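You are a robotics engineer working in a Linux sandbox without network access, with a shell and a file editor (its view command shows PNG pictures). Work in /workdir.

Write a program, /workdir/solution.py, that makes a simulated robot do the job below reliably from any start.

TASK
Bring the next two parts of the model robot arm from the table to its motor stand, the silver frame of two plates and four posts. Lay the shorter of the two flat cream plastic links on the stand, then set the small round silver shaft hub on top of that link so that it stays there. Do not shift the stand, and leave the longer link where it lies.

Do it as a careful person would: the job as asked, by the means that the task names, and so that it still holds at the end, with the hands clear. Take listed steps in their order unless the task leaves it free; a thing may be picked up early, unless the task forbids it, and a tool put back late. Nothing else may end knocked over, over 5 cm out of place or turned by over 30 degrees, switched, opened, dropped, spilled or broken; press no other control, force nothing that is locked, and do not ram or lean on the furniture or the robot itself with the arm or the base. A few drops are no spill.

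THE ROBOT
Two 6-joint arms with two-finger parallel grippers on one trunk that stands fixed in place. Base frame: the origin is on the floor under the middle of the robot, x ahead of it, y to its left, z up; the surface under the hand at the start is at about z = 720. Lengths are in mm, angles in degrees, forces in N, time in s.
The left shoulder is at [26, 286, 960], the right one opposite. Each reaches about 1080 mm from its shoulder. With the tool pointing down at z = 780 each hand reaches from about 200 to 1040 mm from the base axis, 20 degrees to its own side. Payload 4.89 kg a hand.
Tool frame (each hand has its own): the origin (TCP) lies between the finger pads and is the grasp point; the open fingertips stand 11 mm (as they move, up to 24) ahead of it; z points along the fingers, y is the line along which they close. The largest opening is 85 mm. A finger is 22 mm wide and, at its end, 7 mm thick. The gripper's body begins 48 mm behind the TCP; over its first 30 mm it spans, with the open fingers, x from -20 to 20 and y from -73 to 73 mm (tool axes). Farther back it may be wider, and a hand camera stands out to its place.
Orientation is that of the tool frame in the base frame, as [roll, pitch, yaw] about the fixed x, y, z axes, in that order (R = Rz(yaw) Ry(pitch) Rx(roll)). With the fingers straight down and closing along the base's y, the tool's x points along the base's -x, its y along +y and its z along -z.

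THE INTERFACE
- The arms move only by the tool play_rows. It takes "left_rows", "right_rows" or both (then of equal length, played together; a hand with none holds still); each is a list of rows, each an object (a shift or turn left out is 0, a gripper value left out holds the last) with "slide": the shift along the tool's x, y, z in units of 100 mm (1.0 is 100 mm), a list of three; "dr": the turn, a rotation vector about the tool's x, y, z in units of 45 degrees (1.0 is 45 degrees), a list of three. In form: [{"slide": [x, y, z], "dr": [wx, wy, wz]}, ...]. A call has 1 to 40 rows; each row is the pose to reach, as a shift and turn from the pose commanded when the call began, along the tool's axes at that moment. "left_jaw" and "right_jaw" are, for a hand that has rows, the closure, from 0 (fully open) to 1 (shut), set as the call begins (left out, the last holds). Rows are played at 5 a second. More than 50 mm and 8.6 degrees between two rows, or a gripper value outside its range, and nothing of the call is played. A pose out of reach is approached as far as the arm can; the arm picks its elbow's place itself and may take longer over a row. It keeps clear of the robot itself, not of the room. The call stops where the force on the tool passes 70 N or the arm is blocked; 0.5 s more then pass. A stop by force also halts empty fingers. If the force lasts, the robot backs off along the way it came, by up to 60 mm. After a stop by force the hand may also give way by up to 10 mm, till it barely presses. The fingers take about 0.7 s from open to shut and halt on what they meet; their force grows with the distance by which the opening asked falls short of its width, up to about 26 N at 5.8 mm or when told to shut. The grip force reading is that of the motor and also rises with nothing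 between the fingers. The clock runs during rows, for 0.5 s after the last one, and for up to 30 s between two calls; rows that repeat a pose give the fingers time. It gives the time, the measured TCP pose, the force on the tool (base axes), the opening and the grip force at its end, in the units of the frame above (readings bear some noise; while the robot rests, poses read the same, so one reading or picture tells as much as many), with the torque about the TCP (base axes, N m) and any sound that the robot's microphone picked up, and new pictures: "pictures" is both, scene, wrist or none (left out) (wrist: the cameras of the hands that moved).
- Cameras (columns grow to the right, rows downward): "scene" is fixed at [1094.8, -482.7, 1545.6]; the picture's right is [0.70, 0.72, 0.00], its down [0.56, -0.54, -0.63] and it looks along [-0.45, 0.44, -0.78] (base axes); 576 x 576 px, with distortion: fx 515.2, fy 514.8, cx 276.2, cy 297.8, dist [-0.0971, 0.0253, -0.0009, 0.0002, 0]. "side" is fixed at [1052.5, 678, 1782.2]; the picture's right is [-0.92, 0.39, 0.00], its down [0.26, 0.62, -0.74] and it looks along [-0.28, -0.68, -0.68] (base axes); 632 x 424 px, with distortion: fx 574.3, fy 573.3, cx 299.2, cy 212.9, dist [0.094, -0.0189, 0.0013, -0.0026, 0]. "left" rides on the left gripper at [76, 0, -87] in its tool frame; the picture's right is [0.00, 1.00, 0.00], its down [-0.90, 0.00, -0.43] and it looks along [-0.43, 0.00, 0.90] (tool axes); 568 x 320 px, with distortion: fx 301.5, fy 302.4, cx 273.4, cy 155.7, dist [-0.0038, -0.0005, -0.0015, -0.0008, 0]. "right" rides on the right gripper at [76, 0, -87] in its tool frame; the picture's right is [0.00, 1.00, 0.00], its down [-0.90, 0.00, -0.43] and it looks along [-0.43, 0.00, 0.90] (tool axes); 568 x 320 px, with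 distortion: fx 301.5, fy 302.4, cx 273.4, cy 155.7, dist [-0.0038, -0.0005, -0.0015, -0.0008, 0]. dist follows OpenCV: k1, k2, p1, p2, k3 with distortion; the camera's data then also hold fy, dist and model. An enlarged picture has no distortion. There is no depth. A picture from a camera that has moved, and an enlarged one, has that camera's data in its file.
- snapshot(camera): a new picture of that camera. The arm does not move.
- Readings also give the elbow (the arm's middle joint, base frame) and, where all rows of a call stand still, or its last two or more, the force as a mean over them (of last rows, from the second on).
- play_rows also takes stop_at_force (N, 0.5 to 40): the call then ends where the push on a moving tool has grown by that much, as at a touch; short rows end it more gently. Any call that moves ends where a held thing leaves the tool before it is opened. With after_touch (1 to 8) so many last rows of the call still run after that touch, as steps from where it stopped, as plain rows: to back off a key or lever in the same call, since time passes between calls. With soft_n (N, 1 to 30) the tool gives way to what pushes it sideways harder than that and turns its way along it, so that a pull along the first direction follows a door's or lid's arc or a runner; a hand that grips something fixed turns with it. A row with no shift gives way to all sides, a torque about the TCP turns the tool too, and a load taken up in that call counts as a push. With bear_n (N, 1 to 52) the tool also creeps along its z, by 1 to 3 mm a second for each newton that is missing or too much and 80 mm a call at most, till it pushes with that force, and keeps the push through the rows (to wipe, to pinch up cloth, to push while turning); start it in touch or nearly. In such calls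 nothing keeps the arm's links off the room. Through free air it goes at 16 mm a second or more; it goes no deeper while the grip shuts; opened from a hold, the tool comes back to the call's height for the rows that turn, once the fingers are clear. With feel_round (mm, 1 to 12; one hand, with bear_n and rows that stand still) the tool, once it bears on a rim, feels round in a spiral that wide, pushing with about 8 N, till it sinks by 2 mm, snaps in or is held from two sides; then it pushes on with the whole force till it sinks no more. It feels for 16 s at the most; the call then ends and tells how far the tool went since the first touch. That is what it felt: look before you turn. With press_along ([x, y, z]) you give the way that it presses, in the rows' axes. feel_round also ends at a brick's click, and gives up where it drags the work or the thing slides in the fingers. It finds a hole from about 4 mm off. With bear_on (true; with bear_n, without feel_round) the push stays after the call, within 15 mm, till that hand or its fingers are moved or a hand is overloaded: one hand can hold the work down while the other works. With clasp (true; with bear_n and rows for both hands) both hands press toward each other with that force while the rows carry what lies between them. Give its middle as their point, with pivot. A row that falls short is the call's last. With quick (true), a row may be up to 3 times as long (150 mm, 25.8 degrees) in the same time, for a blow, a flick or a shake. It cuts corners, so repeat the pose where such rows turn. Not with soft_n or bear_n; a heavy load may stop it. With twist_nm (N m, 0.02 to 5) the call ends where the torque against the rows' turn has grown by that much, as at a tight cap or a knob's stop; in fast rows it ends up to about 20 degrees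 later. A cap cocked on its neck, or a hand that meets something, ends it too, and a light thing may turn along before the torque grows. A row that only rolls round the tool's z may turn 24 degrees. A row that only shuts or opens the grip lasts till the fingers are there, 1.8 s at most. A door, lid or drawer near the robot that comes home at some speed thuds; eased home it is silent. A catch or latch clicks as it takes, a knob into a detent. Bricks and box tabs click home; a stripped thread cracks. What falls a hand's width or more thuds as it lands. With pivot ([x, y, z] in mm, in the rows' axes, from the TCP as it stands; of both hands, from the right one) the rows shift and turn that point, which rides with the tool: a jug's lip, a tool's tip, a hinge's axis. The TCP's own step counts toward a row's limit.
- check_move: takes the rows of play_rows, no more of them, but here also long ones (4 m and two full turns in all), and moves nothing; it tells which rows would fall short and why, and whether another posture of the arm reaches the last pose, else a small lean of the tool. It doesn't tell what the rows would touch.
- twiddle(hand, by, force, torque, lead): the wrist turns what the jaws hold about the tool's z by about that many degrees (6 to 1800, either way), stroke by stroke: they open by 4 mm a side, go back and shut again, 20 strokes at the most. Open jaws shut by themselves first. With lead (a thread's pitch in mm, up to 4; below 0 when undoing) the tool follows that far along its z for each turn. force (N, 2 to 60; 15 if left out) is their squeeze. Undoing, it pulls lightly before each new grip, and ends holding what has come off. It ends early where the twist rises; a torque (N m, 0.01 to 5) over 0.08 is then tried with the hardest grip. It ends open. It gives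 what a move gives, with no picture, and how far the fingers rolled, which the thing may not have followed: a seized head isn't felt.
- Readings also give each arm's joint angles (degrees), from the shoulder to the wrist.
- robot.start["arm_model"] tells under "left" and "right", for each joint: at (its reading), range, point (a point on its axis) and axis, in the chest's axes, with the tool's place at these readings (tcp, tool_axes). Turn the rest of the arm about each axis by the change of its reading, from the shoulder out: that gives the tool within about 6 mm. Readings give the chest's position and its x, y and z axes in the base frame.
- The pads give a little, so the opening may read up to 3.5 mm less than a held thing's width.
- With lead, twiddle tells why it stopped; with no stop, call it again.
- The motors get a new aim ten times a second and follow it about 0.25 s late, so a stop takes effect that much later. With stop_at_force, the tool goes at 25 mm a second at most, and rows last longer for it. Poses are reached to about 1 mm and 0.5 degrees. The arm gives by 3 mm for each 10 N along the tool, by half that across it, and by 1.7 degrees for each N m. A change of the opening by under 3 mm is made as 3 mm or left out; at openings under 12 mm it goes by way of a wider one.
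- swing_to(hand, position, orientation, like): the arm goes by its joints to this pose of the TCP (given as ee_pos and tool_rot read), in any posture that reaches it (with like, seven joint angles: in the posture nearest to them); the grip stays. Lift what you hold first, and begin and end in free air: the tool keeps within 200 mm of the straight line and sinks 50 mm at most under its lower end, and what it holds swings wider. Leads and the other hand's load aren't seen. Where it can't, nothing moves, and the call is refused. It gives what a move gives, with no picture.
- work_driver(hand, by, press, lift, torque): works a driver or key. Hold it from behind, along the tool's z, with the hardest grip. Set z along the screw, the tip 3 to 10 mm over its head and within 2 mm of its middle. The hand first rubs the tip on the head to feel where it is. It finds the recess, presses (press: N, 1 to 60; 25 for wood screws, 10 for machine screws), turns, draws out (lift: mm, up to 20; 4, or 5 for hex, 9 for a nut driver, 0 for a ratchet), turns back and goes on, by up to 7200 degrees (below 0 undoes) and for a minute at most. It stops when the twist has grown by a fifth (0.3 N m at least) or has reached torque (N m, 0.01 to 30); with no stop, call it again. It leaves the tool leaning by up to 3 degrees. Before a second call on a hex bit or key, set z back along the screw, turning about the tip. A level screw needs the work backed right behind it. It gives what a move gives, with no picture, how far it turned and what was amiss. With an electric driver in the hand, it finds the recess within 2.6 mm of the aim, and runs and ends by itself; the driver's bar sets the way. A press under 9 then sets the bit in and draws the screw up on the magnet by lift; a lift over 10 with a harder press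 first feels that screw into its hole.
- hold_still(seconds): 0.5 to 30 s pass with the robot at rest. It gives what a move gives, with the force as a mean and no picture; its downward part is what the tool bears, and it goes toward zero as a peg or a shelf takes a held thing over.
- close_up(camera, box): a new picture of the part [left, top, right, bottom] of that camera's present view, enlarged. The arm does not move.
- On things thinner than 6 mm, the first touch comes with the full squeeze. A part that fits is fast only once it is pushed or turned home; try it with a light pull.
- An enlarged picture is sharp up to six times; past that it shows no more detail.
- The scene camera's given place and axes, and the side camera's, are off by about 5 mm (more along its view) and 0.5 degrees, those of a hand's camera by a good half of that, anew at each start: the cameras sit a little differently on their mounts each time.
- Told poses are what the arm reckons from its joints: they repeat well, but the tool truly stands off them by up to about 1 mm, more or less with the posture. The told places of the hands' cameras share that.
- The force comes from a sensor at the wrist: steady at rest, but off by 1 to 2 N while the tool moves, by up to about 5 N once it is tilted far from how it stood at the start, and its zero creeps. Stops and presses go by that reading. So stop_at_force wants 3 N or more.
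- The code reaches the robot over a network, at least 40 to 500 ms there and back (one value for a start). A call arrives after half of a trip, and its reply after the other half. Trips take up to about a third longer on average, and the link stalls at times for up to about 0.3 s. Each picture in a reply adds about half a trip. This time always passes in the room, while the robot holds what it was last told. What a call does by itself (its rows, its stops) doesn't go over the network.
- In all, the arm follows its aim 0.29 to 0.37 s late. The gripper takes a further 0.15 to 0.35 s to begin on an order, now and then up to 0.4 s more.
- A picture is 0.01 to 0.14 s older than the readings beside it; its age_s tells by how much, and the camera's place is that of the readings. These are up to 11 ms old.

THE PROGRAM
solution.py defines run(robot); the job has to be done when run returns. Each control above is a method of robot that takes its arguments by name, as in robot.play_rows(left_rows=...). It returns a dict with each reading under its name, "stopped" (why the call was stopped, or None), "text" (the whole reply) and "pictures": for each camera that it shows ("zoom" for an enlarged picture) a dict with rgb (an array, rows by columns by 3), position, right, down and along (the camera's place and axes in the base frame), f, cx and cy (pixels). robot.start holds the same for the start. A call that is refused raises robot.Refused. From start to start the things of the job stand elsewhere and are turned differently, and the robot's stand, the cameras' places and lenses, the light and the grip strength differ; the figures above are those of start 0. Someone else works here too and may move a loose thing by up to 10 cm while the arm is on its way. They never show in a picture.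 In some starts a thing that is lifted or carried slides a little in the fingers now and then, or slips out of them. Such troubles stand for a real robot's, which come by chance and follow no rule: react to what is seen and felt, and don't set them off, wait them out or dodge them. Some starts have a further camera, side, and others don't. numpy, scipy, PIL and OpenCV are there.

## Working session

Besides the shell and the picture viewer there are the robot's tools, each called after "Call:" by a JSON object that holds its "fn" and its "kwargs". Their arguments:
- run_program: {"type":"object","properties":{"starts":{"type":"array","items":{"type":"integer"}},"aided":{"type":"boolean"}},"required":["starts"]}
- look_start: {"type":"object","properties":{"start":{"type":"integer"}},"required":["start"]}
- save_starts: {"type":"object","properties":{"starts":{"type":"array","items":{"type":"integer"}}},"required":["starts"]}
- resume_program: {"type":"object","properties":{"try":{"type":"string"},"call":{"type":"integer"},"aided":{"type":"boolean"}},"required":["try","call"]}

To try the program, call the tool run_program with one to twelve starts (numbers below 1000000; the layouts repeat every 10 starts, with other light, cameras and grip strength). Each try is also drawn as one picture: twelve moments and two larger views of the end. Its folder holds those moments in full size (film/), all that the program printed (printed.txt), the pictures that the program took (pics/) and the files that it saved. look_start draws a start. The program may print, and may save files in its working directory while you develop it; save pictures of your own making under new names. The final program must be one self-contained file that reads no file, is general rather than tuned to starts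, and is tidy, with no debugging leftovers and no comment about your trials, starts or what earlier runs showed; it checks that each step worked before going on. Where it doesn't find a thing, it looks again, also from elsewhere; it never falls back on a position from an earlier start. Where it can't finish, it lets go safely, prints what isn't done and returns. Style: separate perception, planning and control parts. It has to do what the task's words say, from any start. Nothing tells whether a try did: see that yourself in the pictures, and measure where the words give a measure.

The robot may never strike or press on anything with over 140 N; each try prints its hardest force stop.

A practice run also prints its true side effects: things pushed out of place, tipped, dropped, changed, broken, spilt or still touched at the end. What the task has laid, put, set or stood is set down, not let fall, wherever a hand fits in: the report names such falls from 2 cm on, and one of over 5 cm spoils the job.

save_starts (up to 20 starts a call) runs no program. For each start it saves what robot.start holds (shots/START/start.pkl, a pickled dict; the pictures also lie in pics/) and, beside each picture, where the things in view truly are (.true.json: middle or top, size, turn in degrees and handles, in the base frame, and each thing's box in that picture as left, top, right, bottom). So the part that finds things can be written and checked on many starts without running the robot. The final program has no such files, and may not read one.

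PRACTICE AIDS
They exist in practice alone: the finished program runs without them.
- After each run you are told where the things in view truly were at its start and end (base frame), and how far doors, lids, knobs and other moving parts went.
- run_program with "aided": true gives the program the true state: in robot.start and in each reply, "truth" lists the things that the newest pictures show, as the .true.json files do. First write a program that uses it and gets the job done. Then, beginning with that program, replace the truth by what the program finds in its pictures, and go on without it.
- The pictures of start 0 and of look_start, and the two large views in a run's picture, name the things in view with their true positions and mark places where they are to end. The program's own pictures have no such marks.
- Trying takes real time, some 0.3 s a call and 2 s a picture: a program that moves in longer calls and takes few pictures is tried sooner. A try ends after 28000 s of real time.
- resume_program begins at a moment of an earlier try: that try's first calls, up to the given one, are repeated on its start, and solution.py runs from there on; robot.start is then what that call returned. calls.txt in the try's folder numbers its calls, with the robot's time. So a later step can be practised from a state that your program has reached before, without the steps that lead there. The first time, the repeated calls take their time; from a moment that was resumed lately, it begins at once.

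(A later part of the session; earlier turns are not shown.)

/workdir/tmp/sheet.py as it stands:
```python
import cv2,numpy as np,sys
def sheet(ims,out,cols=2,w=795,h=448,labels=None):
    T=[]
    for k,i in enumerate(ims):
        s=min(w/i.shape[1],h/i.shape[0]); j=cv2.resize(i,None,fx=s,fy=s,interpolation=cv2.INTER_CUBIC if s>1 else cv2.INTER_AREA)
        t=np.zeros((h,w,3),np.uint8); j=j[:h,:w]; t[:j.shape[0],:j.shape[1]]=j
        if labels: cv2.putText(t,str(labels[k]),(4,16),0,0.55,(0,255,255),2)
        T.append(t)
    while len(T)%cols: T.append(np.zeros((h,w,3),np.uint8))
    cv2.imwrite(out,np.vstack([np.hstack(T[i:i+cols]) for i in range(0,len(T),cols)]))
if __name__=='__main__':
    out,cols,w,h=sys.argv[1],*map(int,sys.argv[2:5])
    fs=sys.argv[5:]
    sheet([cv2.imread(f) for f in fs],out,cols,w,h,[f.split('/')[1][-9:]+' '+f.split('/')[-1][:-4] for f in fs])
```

View /workdir/tmp/a.png

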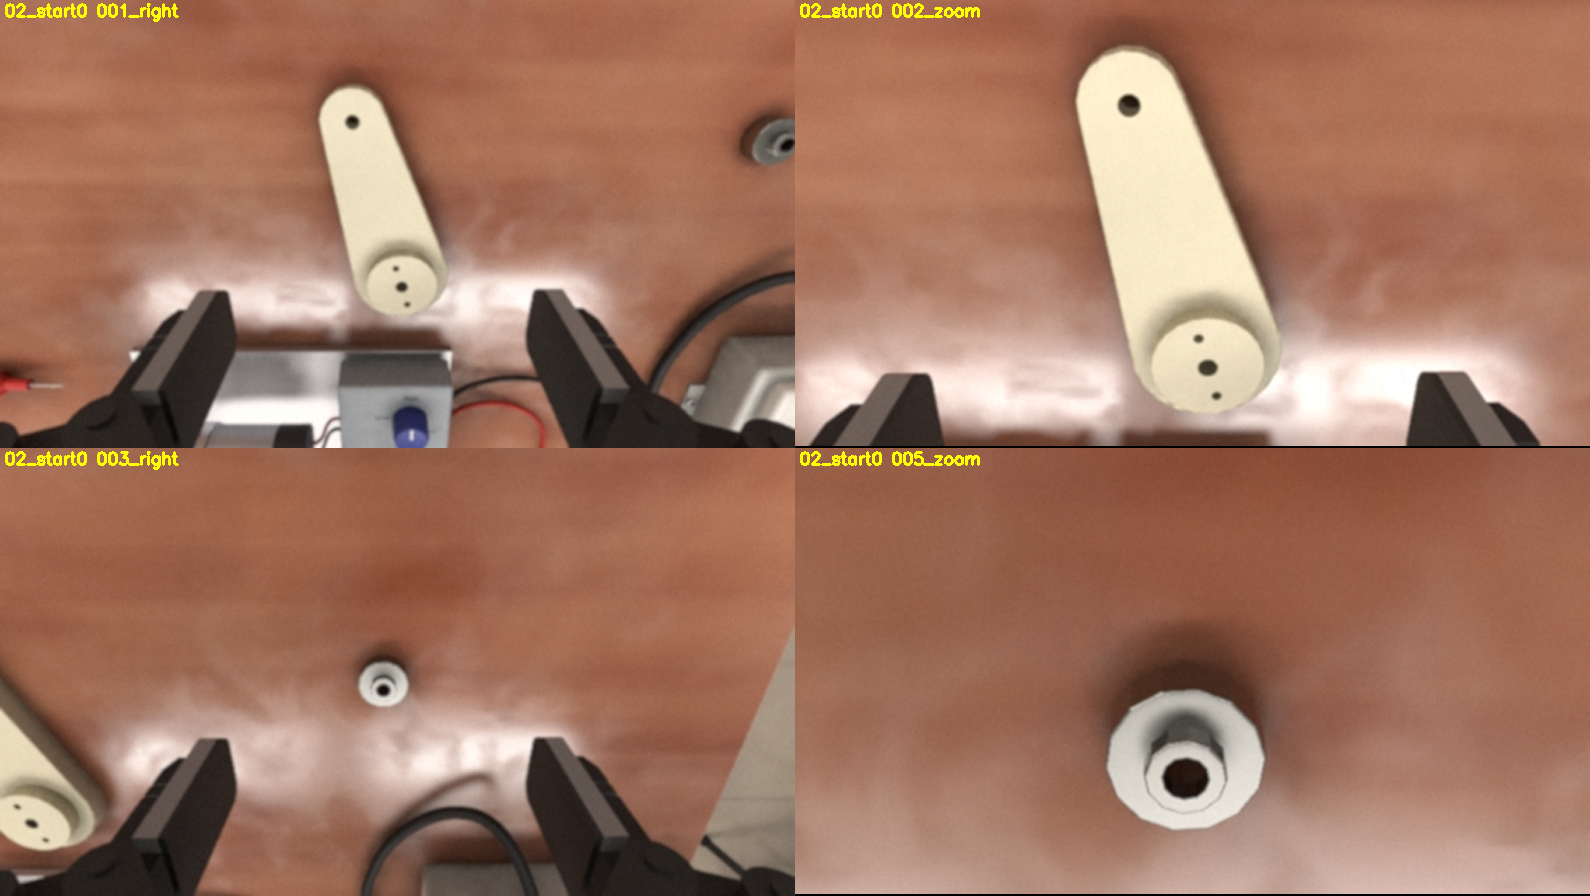

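View /workdir/tmp/b.png

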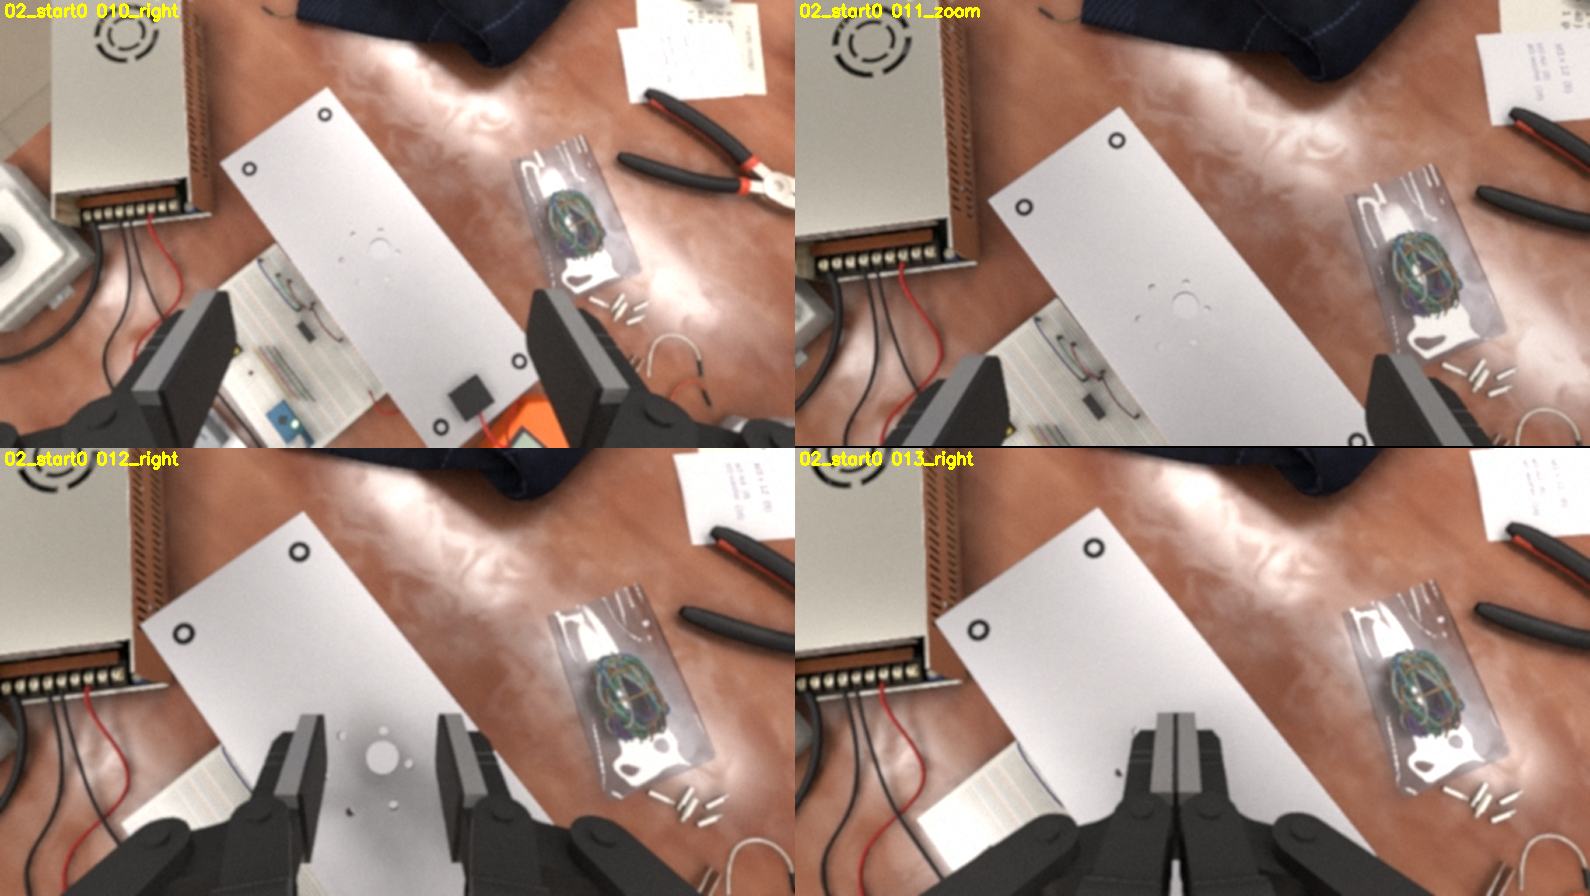

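```bash
cd /workdir; cat > tmp/camu.py <<'EOF'
import numpy as np, cv2
def proj(c,P):
    d=np.asarray(P,float)-c['position']; z=d@c['along']; x=d@c['right']/z; y=d@c['down']/z
    if c.get('dist') is not None:
        k1,k2,p1,p2,k3=c['dist']; r=x*x+y*y; g=1+k1*r+k2*r*r+k3*r**3
        x,y=x*g+2*p1*x*y+p2*(r+2*x*x),y*g+p1*(r+2*y*y)+2*p2*x*y
    return np.stack([c['cx']+c['f']*x,c['cy']+c.get('fy',c['f'])*y],-1)
def ortho(c,cen,yaw,z,w,h,s):
    a=np.radians(yaw); u=(np.arange(w*s)-w*s/2+.5)/s; v=(np.arange(h*s)-h*s/2+.5)/s
    U,V=np.meshgrid(u,-v)
    P=np.stack([cen[0]+U*np.cos(a)-V*np.sin(a),cen[1]+U*np.sin(a)+V*np.cos(a),np.full_like(U,z)],-1)
    m=proj(c,P).astype(np.float32)
    return cv2.remap(c['rgb'],m[...,0],m[...,1],cv2.INTER_CUBIC)
def grid(im,s,step=10):
    im=np.ascontiguousarray(im[:,:,::-1]); h,w=im.shape[:2]; o=im.copy()
    for k in range(-30,31):
        x=int(w/2+k*step*s); y=int(h/2+k*step*s); col=(0,0,255) if k==0 else (255,0,0)
        cv2.line(o,(x,0),(x,h),col); cv2.line(o,(0,y),(w,y),col)
    return cv2.addWeighted(im,.7,o,.3,0)
EOF
cd tmp; python3 -c "
from camu import *
import pickle
L=pickle.load(open('../runs/002_start0/log.pkl','rb'))
for i,r in enumerate(L): print(i,list(r['pictures']), r.get('right_ee_pos'))
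print(L[1].keys())
print([ (t['name'],t.get('size'),t.get('foot_top_z')) for t in L[7]['truth']])
a=grid(ortho(L[1]['pictures']['zoom'],(653,-132),-164,730,130,60,8),8)
b=grid(ortho(L[2]['pictures']['right'],(653,-132),-164,730,130,60,8),8)
c=grid(ortho(L[7]['pictures']['right'],(997,-146),-98,878,260,100,4),4)
cv2.imwrite('a.png',np.vstack([a,b,c]))
"
```

```text
0 ['right'] [653.2, -132.2, 808.3]
1 ['zoom'] None
2 ['right'] [622.2, 29.6, 785.6]
3 ['zoom'] None
4 [] [622.0, 31.2, 925.4]
5 [] [649.8, -151.2, 999.9]
6 [] [649.3, -149.9, 1000.5]
7 ['scene', 'right'] [977.7, -166.5, 998.7]
8 ['zoom'] None
9 ['scene', 'right'] [997.3, -145.4, 919.3]
10 ['scene', 'right'] [996.7, -146.1, 919.3]
dict_keys(['stopped', 'text', '1.60 times; it has an f, cx and cy of its own', 'truth', 'pictures'])
[('short link', [110.0, 44.0, 17.0], [720.0, 737.0]), ('motor stand', [203.0, 77.0, 159.0], [720.0, 879.0]), ('shaft hub', [20.0, 20.0, 12.0], [720.0, 732.0]), ('wire connector', [16.0, 19.0, 5.0], [879.0, 884.0]), ('red supply wire', None, None), ('looped jumper', [42.0, 3.0, 40.0], [729.0, 769.0]), ('looped jumper', [34.0, 3.0, 36.0], [729.0, 765.0]), ('looped jumper', [38.0, 3.0, 24.0], [729.0, 753.0]), ('looped jumper', [59.0, 3.0, 27.0], [729.0, 756.0]), ('USB plug', [12.0, 11.0, 24.0], [740.0, 764.0]), ('link wire', [60.0, 1.0, 4.0], [729.0, 733.0]), ('link wire', [59.0, 1.0, 4.0], [729.0, 733.0]), ('link wire', [58.0, 1.0, 4.0], [729.0, 733.0]), ('link wire', [57.0, 1.0, 4.0], [729.0, 733.0]), ('breadboard', [165.0, 110.0, 20.0], [720.0, 740.0]), ('test button', None, None)]
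```

View /workdir/tmp/a.png

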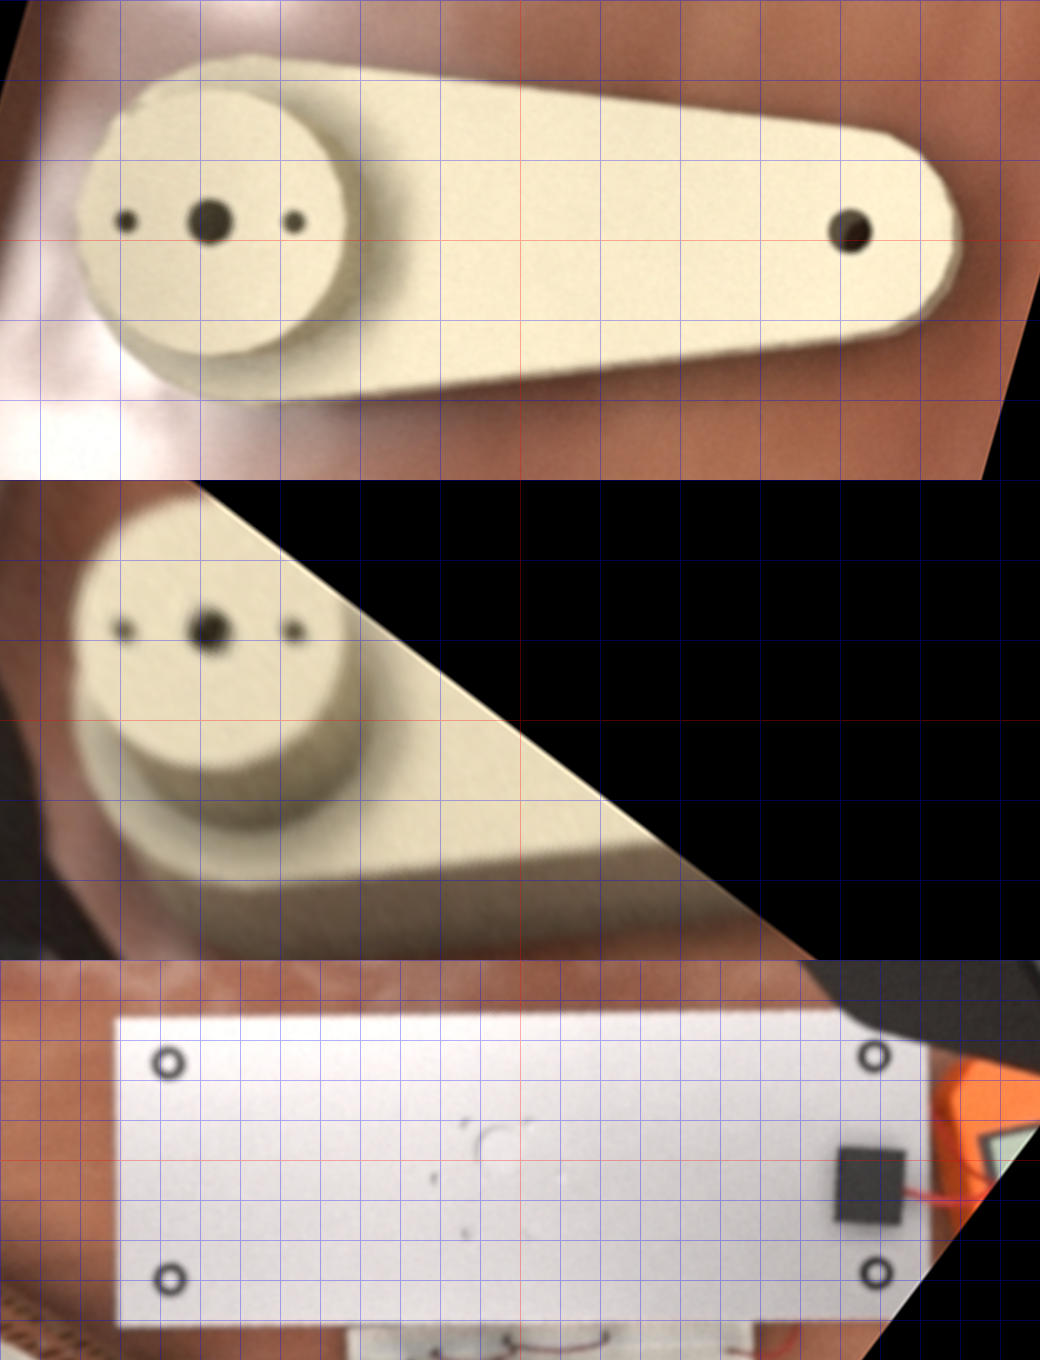

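```bash
cd /workdir; cat > solution.py <<'EOF'
import numpy as np, pickle
from scipy.spatial.transform import Rotation as Rot
def toolR(az,tilt,flip=True):
    a,t=np.radians([az,tilt]); h=np.array([np.cos(a),np.sin(a),0]); up=np.array([0,0,1.])
    z=h*np.sin(t)-up*np.cos(t); x=h*np.cos(t)+up*np.sin(t)
    if not flip: x=-x
    return np.c_[x,np.cross(z,x),z]
def tip(w): return 11+np.sqrt(57.15**2-(w/2-5.4)**2)-43.5
def run(robot):
    st={'r':robot.start}
    log=[]
    def pose():
        r=st['r']; return np.array(r['right_ee_pos']),Rot.from_euler('xyz',r['right_tool_rot'],degrees=True).as_matrix()
    st['c']=pose()
    def go(p,R,step=40,hold=0,**kw):
        p0,R0=st['c']; d=R0.T@(np.array(p)-p0); w=Rot.from_matrix(R0.T@R).as_rotvec()*180/np.pi
        n=int(max(1,np.ceil(np.linalg.norm(d)/step),np.ceil(np.linalg.norm(w)/8)))
        rows=[{'slide':(d*k/n/100).tolist(),'dr':(w*k/n/45).tolist()} for k in range(1,n+1)]
        rows+=[rows[-1]]*hold
        st['r']=r=robot.play_rows(right_rows=rows,**kw); log.append(r)
        pm,Rm=pose()
        st['c']=(np.array(p,float),R)
        if r['stopped']: st['c']=(pm,Rm)
        apex=pm+Rm@[-11,0,tip(r['right_opening'])]
        print(r['time_s'],'err',(pm-p).round(1),np.degrees(Rot.from_matrix(Rm@R.T).as_rotvec()).round(2),'F',r['right_ft_force'],'open',r['right_opening'],r['right_gripper_force'],'apex',apex.round(1),r['stopped'],[ (k,v) for k,v in r.items() if not k.startswith(('left','right','chest','text','truth','pictures','time','stopped'))])
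        return r
    T={t['name']:t for t in robot.start['truth']}
    L=np.array(T['short link']['centre']); H=np.array(T['shaft hub']['centre']); S=np.array(T['motor stand']['centre'])
    r=go(H+[-30,0,70],toolR(0,40,False),pictures='wrist')
    r=go(H+[-20,0,30],toolR(0,40,False),pictures='wrist')
    log.append(robot.close_up(camera='right',box=[225,100,325,200]))
    go(H+[0,0,150],toolR(0,0,False))
    go([560,-150,850],toolR(-90,0,False))
    for tilt,jaw in ((35,0),(35,0.35),(35,0.6),(45,0.6),(45,1)):
        R=toolR(45,tilt)
        go([560,-200,770],R,right_jaw=jaw,hold=4)
        go([560,-200,730],R,step=3,stop_at_force=4)
        go(st['c'][0],R,hold=3)
        go(st['c'][0]+[0,0,1],R,hold=3)
        go(st['c'][0]+[0,0,1],R,hold=3)
    go([560,-200,800],R)
    pickle.dump(log,open('log.pkl','wb'))
EOF
```

```text
(no output)
```

Call:
{"fn": "run_program", "kwargs": {"starts": [0], "aided": true}}

```text
start 0: the program ran to its end; ended at 64 s after 31 calls; force stops 0; side effects: none; picture: runs/003_start0/film.png
truly, at the start (base frame, mm): short link middle [653.0, -132.0, 728.0], turned -164.0 degrees; motor stand middle [997.0, -146.0, 799.0], turned -98.0 degrees; shaft hub middle [622.0, 30.0, 726.0], turned 55.0 degrees; power supply plug middle [775.0, 98.0, 757.0], turned -90.0 degrees; left outlet box switch middle [776.0, 162.0, 750.0], turned to 10.0 degrees (shut -10.0, open 10.0); long link middle [600.0, -421.0, 728.0], turned -90.0 degrees; power supply cord middle [749.0, 53.0, 735.0]; printed wheel middle [772.0, -252.0, 760.0], turned to 0.0 degrees (shut 0.0, open 360.0)
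truly, at the end (base frame, mm): short link middle [653.0, -132.0, 728.0], turned -164.0 degrees; motor stand middle [997.0, -146.0, 799.0], turned -98.0 degrees; shaft hub middle [622.0, 30.0, 726.0], turned 55.0 degrees; speed knob middle [759.0, -118.0, 752.0], turned to 0.0 degrees (shut 0.0, open 270.0); printed wheel middle [772.0, -252.0, 760.0], turned to 0.0 degrees (shut 0.0, open 360.0); motor test rig middle [772.0, -180.0, 751.0], turned -90.0 degrees; long link middle [600.0, -421.0, 728.0], turned -90.0 degrees; direction switch middle [789.0, -125.0, 756.0], turned to -0.0 degrees (shut -25.0, open 25.0); test probe middle [754.0, -360.0, 726.0], turned -90.0 degrees; black meter lead middle [840.0, -160.0, 732.0]; USB plug middle [848.0, -197.0, 752.0], turned -96.0 degrees; motor return lead middle [798.0, -16.0, 726.0]; power supply cord middle [749.0, 53.0, 735.0]; test button middle [858.0, -102.0, 735.0], slid to -0.0 (shut 0.0, open 2.0); link wire middle [868.0, -139.0, 731.0], turned -96.0 degrees; link wire middle [873.0, -144.0, 731.0], turned -96.0 degrees
truly, parts that move: left outlet box switch turns from -10 (shut) to 10 (open) degrees: 10 at the start, 10 to 10 on the way, 10 at the end; printed wheel turns from 0 (shut) to 360 (open) degrees: 0 at the start, 0 to 0 on the way, 0 at the end; speed knob turns from 0 (shut) to 270 (open) degrees: 0 at the start, 0 to 0 on the way, 0 at the end; direction switch turns from -25 (shut) to 25 (open) degrees: -0 at the start, -0 to -0 on the way, -0 at the end; test button slides from 0 (shut) to 2 (open) mm: -0 at the start, -0 to -0 on the way, -0 at the end
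 -2.1] open 55.2 0.1 apex [ 562.  -198.   720.9] None []
32.5 err [ 0.2 -0.1  0.2] [ 0.01 -0.13  0.04] F [0.3, -1.6, -2.2] open 55.2 0.0 apex [ 562.  -198.   721.9] None []
34.4 err [0.3 0.4 0.2] [ 0.01 -0.13  0.04] F [0.6, -1.4, -2.5] open 34.4 0.1 apex [ 563.5 -196.5  744.7] None []
37.3 err [ 0.4  0.1 15.2] [ 0.07 -0.07  0.1 ] F [0.8, -1.6, -1.1] open 34.4 0.0 apex [ 563.6 -196.7  719.7] stopped in row 11 (right hand): the force on the tool changed by as much as was asked; the commanded pose now lies on the row's line, as far along as the tool got []
39.0 err [-0.1  0.1  0.1] [ 0.01 -0.13 -0.46] F [0.3, -1.7, -1.8] open 34.4 0.1 apex [ 563.5 -196.7  719.8] None []
40.7 err [-0.1  0.3  0. ] [ 0.01 -0.13 -0.46] F [0.4, -1.5, -2.1] open 34.4 0.0 apex [ 563.5 -196.5  720.7] None []
42.4 err [-0.1  0.2  0.2] [ 0.01 -0.13 -0.46] F [0.6, -1.4, -1.9] open 34.4 0.0 apex [ 563.5 -196.6  721.9] None []
44.5 err [-0.4 -0.5 -0.1] [ 0.05  0.05 -0.23] F [0.9, -1.2, -2.2] open 34.4 0.2 apex [ 565.8 -194.3  745.6] None []
47.4 err [-0.3 -0.2 14.1] [ 0.05  0.05 -0.13] F [1.2, -1.4, -1.7] open 34.4 0.0 apex [ 565.9 -194.   719.8] stopped in row 11 (right hand): the force on the tool changed by as much as was asked; the commanded pose now lies on the row's line, as far along as the tool got []
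49.1 err [-0.1  0.   0. ] [ 0.05  0.05 -0.23] F [1.1, -1.9, -2.1] open 34.4 0.0 apex [ 565.8 -194.   719.8] None []
50.8 err [-0.2 -0.1 -0.1] [ 0.05  0.05 -0.23] F [1.1, -1.7, -2.4] open 34.4 0.1 apex [ 565.7 -194.1  720.7] None []
52.4 err [-0.1  0.   0.2] [ 0.05  0.05 -0.23] F [0.6, -1.7, -2.4] open 34.4 0.1 apex [ 565.8 -194.   722. ] None []
54.3 err [-0.4 -0.2 -0.7] [ 0.05  0.05 -0.23] F [1.0, -1.6, -2.8] open 0.0 19.1 apex [ 566.3 -193.5  744.3] None []
57.3 err [ 0.1  0.3 14.8] [ 0.05  0.05 -0.23] F [1.2, -1.7, -2.2] open 0.0 19.5 apex [ 566.8 -193.   719.8] stopped in row 11 (right hand): the force on the tool changed by as much as was asked; the commanded pose now lies on the row's line, as far along as the tool got []
58.9 err [-0.1  0.   0. ] [ 0.05  0.05 -0.23] F [0.7, -1.8, -2.1] open 0.0 19.9 apex [ 566.7 -193.   719.8] None []
60.6 err [ 0.   0.  -0.2] [ 0.05  0.05 -0.23] F [0.8, -1.7, -2.8] open 0.0 19.2 apex [ 566.8 -193.   720.6] None []
62.3 err [ 0.1  0.3 -0.2] [ 0.05  0.05 -0.23] F [0.7, -1.8, -2.5] open 0.0 19.0 apex [ 566.9 -192.7  721.6] None []
63.6 err [-0.7 -0.4 -0.1] [ 0.05  0.05 -0.23] F [0.7, -1.9, -2.9] open 0.0 18.9 apex [ 566.  -193.7  774.9] None []
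```

```bash
cd /workdir; head -14 runs/003_start0/printed.txt; p=runs/003_start0/pics; ls $p; python3 tmp/sheet.py tmp/a.png 2 795 448 $p/001_right.png $p/002_right.png $p/*zoom.png
```

```text
3.2 err [ 0.  -0.5  0.6] [ 0.08 -0.   -0.14] F [0.0, -1.8, -0.3] open 85.1 0.0 apex [607.5  29.5 795.3] None []
4.5 err [ 0.  -0.1  0.4] [ 0.15 -0.1  -0.17] F [0.2, -1.5, -0.3] open 85.1 0.1 apex [617.5  29.9 755.1] None []
6.9 err [ 0.1 -0.1  0. ] [ 0.  -0.1  0. ] F [0.2, -0.1, -0.6] open 85.1 0.1 apex [633.1  29.9 865.1] None []
10.4 err [-0.1  0.2  0. ] [0.1 0.2 0.2] F [0.4, 0.1, 0.3] open 85.1 0.1 apex [ 559.9 -160.8  839.1] None []
13.7 err [ 0.1 -0.1 -0.1] [-0.07  0.07  0.1 ] F [0.5, -1.6, -1.6] open 85.1 0.0 apex [ 558.1 -202.1  754.6] None []
17.4 err [ 0.3 -0.3  5.2] [-0.07  0.07  0.1 ] F [0.8, -1.0, -1.5] open 85.1 0.5 apex [ 558.3 -202.3  719.9] stopped in row 14 (right hand): the force on the tool changed by as much as was asked; the commanded pose now lies on the row's line, as far along as the tool got []
19.1 err [0. 0. 0.] [-0.07  0.07  0.1 ] F [0.2, -1.4, -2.0] open 85.1 0.2 apex [ 558.3 -202.3  719.9] None []
20.8 err [ 0.   0.2 -0.1] [-0.07  0.07  0.1 ] F [0.5, -1.3, -1.9] open 85.1 0.1 apex [ 558.3 -202.1  720.8] None []
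22.4 err [0.  0.2 0. ] [-0.07  0.07  0.1 ] F [0.5, -1.8, -2.5] open 85.1 0.0 apex [ 558.3 -202.1  721.9] None []
24.3 err [-0.1  0.5 -0.5] [ 0.01 -0.13  0.04] F [0.5, -1.5, -2.3] open 55.2 0.1 apex [ 561.8 -197.7  746.7] None []
27.4 err [-0.1  0.3 12.5] [ 0.07 -0.07  0.1 ] F [1.1, -1.9, -1.2] open 55.2 0.0 apex [ 561.7 -197.9  719.7] stopped in row 12 (right hand): the force on the tool changed by as much as was asked; the commanded pose now lies on the row's line, as far along as the tool got []
29.1 err [0.  0.1 0. ] [ 0.01 -0.13  0.04] F [0.5, -1.6, -2.1] open 55.2 0.1 apex [ 561.8 -197.8  719.7] None []
30.8 err [ 0.2 -0.1  0.2] [ 0.01 -0.13  0.04] F [0.4, -1.6, -2.1] open 55.2 0.1 apex [ 562.  -198.   720.9] None []
32.5 err [ 0.2 -0.1  0.2] [ 0.01 -0.13  0.04] F [0.3, -1.6, -2.2] open 55.2 0.0 apex [ 562.  -198.   721.9] None []
000_left.json
000_left.png
000_right.json
000_right.png
000_scene.json
000_scene.png
000_side.json
000_side.png
001_right.json
001_right.png
002_right.json
002_right.png
003_zoom.json
003_zoom.png
```

View /workdir/tmp/a.png

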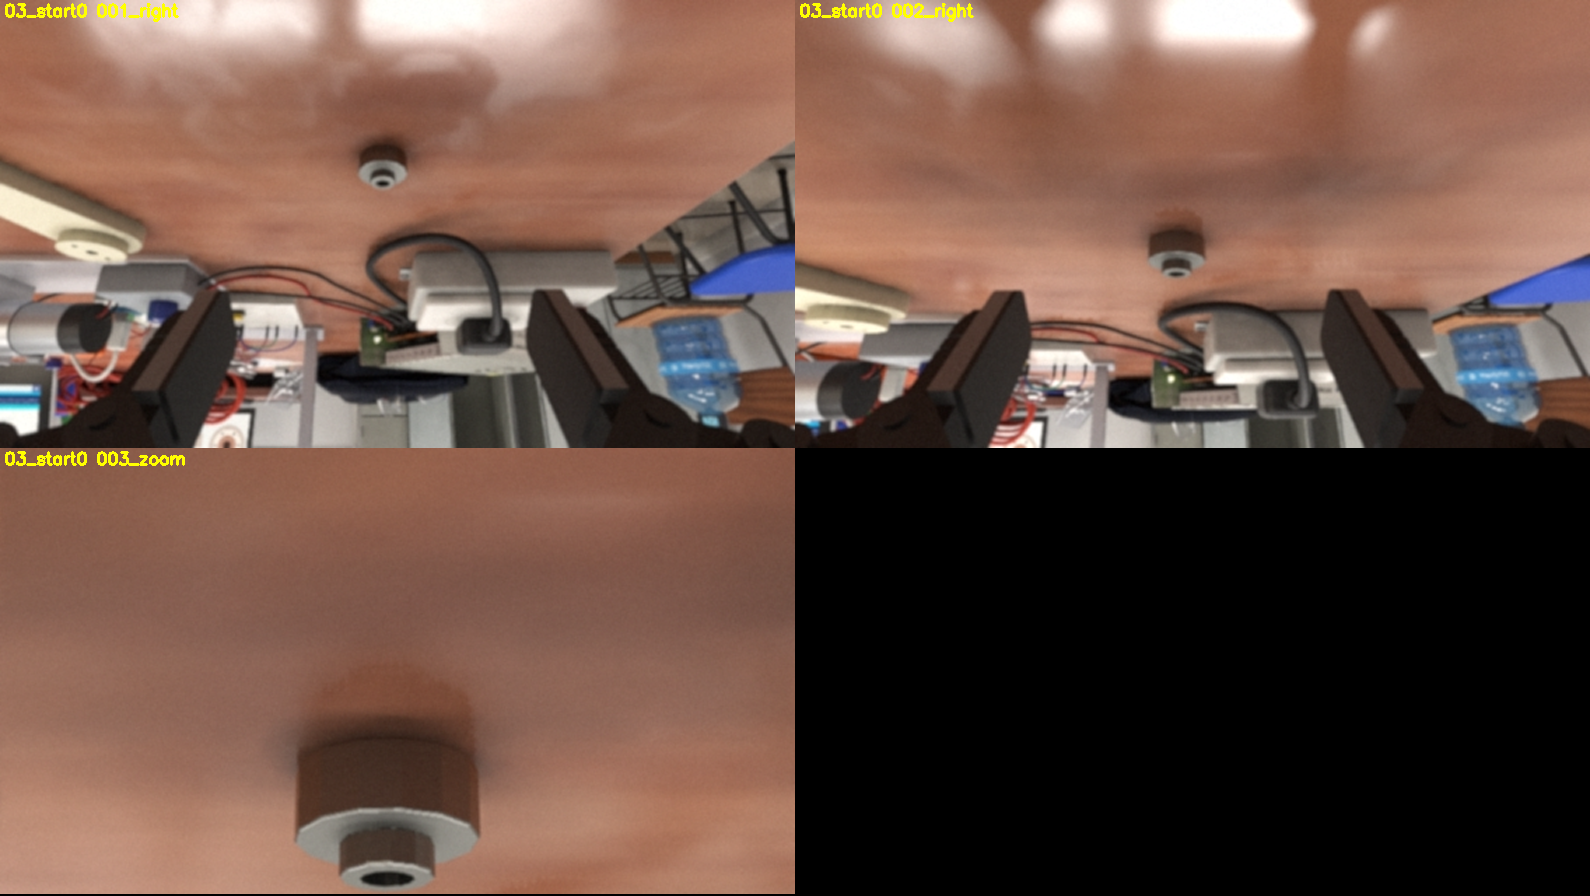

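```bash
cd /workdir; cat > solution.py <<'EOF'
import numpy as np, pickle
from scipy.spatial.transform import Rotation as Rot
UP=np.array([0,0,1.]); TABLE=720.
def heading(az): return np.array([np.cos(np.radians(az)),np.sin(np.radians(az)),0])
def wrap(a,period=360): return (a+period/2)%period-period/2
def lean(az,tilt):
    h=heading(az); s,c=np.sin(np.radians(tilt)),np.cos(np.radians(tilt))
    z=h*s-UP*c; x=h*c+UP*s
    return np.c_[x,np.cross(z,x),z]
def tip(w): return np.array([-11,0,np.sqrt(57.15**2-(w/2-5.4)**2)-32.5])
class Arm:
    def __init__(s,start,hand):
        m=start['arm_model'][hand]
        idx=[i for i,a in enumerate(m['axis']) if np.linalg.norm(a)>0.5]
        s.idx=idx
        C=np.array(start['chest axes'],float).T; c=np.array(start['chest position'],float)
        s.q0=np.array(m['at'])[idx]; s.lim=np.array(m['range'])[idx]
        s.ax=np.array([C@np.array(m['axis'][i])/np.linalg.norm(m['axis'][i]) for i in idx]); s.pt=np.array([c+C@m['point'][i] for i in idx])
        s.p0=c+C@m['tcp']; s.R0=Rot.from_matrix(C@np.array(m['tool_axes']).T).as_matrix()
    def fk(s,q):
        R=np.eye(3); t=np.zeros(3); A=[];P=[]
        for a,p,Ri in zip(s.ax,s.pt,Rot.from_rotvec(s.ax*np.radians(q-s.q0)[:,None]).as_matrix()):
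            A.append(R@a);P.append(R@p+t)
            t=t+R@(p-Ri@p); R=R@Ri
        return R@s.p0+t,R@s.R0,np.array(A),np.array(P)
    def ik(s,p,az,tilt):
        R=lean(az,tilt); b=np.degrees(np.arctan2(*(p-s.pt[0])[1::-1]))-10
        q=np.array([b,40,80,130,90,180-az+b],float)
        for i in range(40):
            pp,RR,A,P=s.fk(q)
            e=np.r_[p-pp,300*Rot.from_matrix(R@RR.T).as_rotvec()]
            if np.linalg.norm(e)<0.2:
                return q if (q>s.lim[:,0]+4).all() and (q<s.lim[:,1]-4).all() and q[2]>18 else None
            J=np.vstack([np.cross(A,pp-P).T,300*A.T])
            d=np.degrees(np.linalg.solve(J.T@J+25*np.eye(6),J.T@e))
            q=q+d*min(1,20/np.abs(d).max())
        return None
def run(robot):
    S={'r':robot.start}; log=[]; arm=Arm(robot.start,'right')
    def pose(h='right'):
        r=S['r']; return np.array(r[h+'_ee_pos']),Rot.from_euler('xyz',r[h+'_tool_rot'],degrees=True).as_matrix()
    S['p']=pose()[0]; S['az']=180; S['t']=0
    def go(p,az=None,tilt=None,step=40,hold=0,tag='',**kw):
        az=S['az'] if az is None else az; tilt=S['t'] if tilt is None else tilt
        a=np.r_[S['p'],S['az'],S['t']]; b=np.r_[p,az,tilt]
        n=int(max(1,np.ceil(np.linalg.norm((b-a)[:3])/step),np.ceil(np.linalg.norm((b-a)[3:])/8)))
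        W=[a+(b-a)*k/n for k in range(1,n+1)]+[b]*hold
        while W:
            chunk,W=W[:40],W[40:]
            R0=lean(S['az'],S['t'])
            rows=[{'slide':(R0.T@(w[:3]-S['p'])/100).tolist(),'dr':(Rot.from_matrix(R0.T@lean(w[3],w[4])).as_rotvec()*180/np.pi/45).tolist()} for w in chunk]
            S['r']=r=robot.play_rows(right_rows=rows,**kw); r['tag']=tag; log.append(r)
            pm,Rm=pose(); w=chunk[-1]
            if r['stopped']:
                ks=np.linspace(0,1,2001); C=a+(b-a)*ks[:,None]
                x=Rm[:,0]; azm=np.degrees(np.arctan2(x[1],x[0]))
                w=C[np.argmin(np.linalg.norm(C[:,:3]-pm,axis=1)**2+(3*wrap(C[:,3]-azm))**2)]; W=[]
            S['p'],S['az'],S['t']=w[:3].copy(),w[3],w[4]
            print(r['time_s'],tag,'at',w.round(1),'err',(pm-w[:3]).round(1),'F',r['right_ft_force'],'open',r['right_opening'],r['right_gripper_force'],'apex %.1f'%(pm+Rm@tip(r['right_opening']))[2],(r['stopped'] or '')[:110],[ (k,v) for k,v in r.items() if not k.startswith(('left','right','chest','text','truth','pictures','time','stopped','tag'))] or '')
            for t in r.get('truth',[]):
                if t['name'] in('short link','shaft hub','motor stand') and (t['name'] not in T or T[t['name']]!=t): print('      ',t['name'],t['centre'],t['yaw'],t['tilt'],t['foot_top_z'])
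                T[t['name']]=t
        return r
    T={t['name']:t for t in robot.start['truth']}
    def jaw(w): return float(np.clip(1-w/85,0,1))
    def tcp(pt,az,t,w): return pt-lean(az,t)@tip(w)
    def eye(pt,az,t,dist):
        R=lean(az,t); return pt-R@(np.array([76,0,-87])+dist*np.array([-.43,0,.903]))
    p,R=pose('left'); d=R.T@(np.array([430,470,1120])-p); n=int(np.linalg.norm(d)/40)+1
    robot.play_rows(left_rows=[{'slide':(d*k/n/100).tolist()} for k in range(1,n+1)])
    go(eye(np.array([560,-100,TABLE]),90,25,480),90,25,pictures='wrist',tag='survey')
    go(eye(np.array([960,-60,880]),60,35,330),60,35,pictures='wrist',tag='survey_stand')
    st=T['motor stand']; C=np.array([*st['centre'][:2],879.])
    best=None
    for t in (30,35,40,45,50):
        for az in range(25,86,5):
            cost=t+max(0,abs(wrap(az-st['yaw'],180))-20)
            if best and cost>=best[0]: continue
            if all(arm.ik(tcp(C+h*UP+12*heading(az),az,t,38),az,t) is not None for h in (0,70)): best=(cost,az,t)
    _,paz,t=best; print('place',best)
    go(tcp(C+90*UP-30*heading(paz),paz,t,38),paz,t,pictures='wrist',tag='stand')
    go([650,-150,1000])
    def pick(name,w_open,w):
        for attempt in range(6):
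            o=T[name]; c=np.array([*o['centre'][:2],TABLE])
            if name=='short link':
                g=c-10*heading(o['yaw']); opts=[(o['yaw']+k*180+d,abs(d)*10) for k in range(-1,5) for d in (0,4,-4,8,-8)]
            else: g=c; opts=[(a,0) for a in range(20,120,5)]
            opts=[(cost+abs(a-paz)*.3+(100 if 130<a<230 else 0),a) for a,cost in opts if 0<a<400 and arm.ik(tcp(g,a,t,w),a,t) is not None]
            az=min(opts)[1]; g=g-2*heading(az)
            hover=tcp(g+70*UP,az,t,w_open)
            if S['p'][2]<850 and (abs(az-S['az'])>10 or np.linalg.norm(hover-S['p'])>20): go([*S['p'][:2],860])
            if S['p'][2]>850: go([*hover[:2],860],az,t,right_jaw=0.)
            go(hover,az,t,pictures='wrist',tag='hover '+name,hold=2)
            if np.linalg.norm(np.array(T[name]['centre'])-o['centre'])>2: continue
            go(tcp(g+22*UP,az,t,w_open),right_jaw=jaw(w_open),hold=2,step=15,pictures='wrist',tag='low '+name)
            if np.linalg.norm(np.array(T[name]['centre'])-o['centre'])>2: continue
            go(tcp(g+1.2*UP,az,t,w),step=4,stop_at_force=5,pictures='wrist',tag='around '+name)
            go(S['p'],right_jaw=1.,hold=4,tag='shut')
            r=go(S['p']+30*UP,step=10,pictures='wrist',tag='lifted '+name)
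            if r['right_opening']<10: continue
            return g,az
    def carry(name,target,az,w):
        for p,a,tag in (([*S['p'][:2],850],S['az'],'up'),([*S['p'][:2],850],max(az,min(S['az'],90)),'turn'),([*(S['p'][:2]*.5+target[:2]*.5),tcp(target+60*UP,az,t,w)[2]],az,'half'),(tcp(target+45*UP,az,t,w),az,'over')):
            r=go(p,a,step=25,pictures='wrist',tag=tag+' '+name)
            if r['stopped'] or r['right_opening']<10:
                go(S['p']+40*UP,hold=5,pictures='both',tag='lost',right_jaw=0.); return False
        go(tcp(target+14*UP,az,t,w),step=10,pictures='wrist',tag='near '+name)
        go(tcp(target-5*UP,az,t,w),step=2,stop_at_force=4,pictures='wrist',tag='touch '+name)
        go(S['p'],right_jaw=jaw(w+18),hold=4,tag='open')
        go(S['p']+25*UP,step=10)
        go(tcp(C+90*UP-30*heading(az),az,t,38),right_jaw=0.,pictures='wrist',tag='placed '+name)
        return True
    try:
        g,az=pick('short link',62,38)
        o=T['short link']; sign=np.sign(heading(az)@heading(o['yaw']))
        if not carry('short link',C+(-10*sign-2)*heading(paz),paz,38): return
        go([650,-100,1000])
        pick('shaft hub',40,20)
        o=T['short link']; boss=np.array([*o['centre'][:2],896])-33*heading(o['yaw'])
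        if not carry('shaft hub',boss-2*heading(paz),paz,20): return
        go([650,-200,1050],pictures='both')
    finally:
        pickle.dump(log,open('log.pkl','wb'))
EOF
```

```text
(no output)
```

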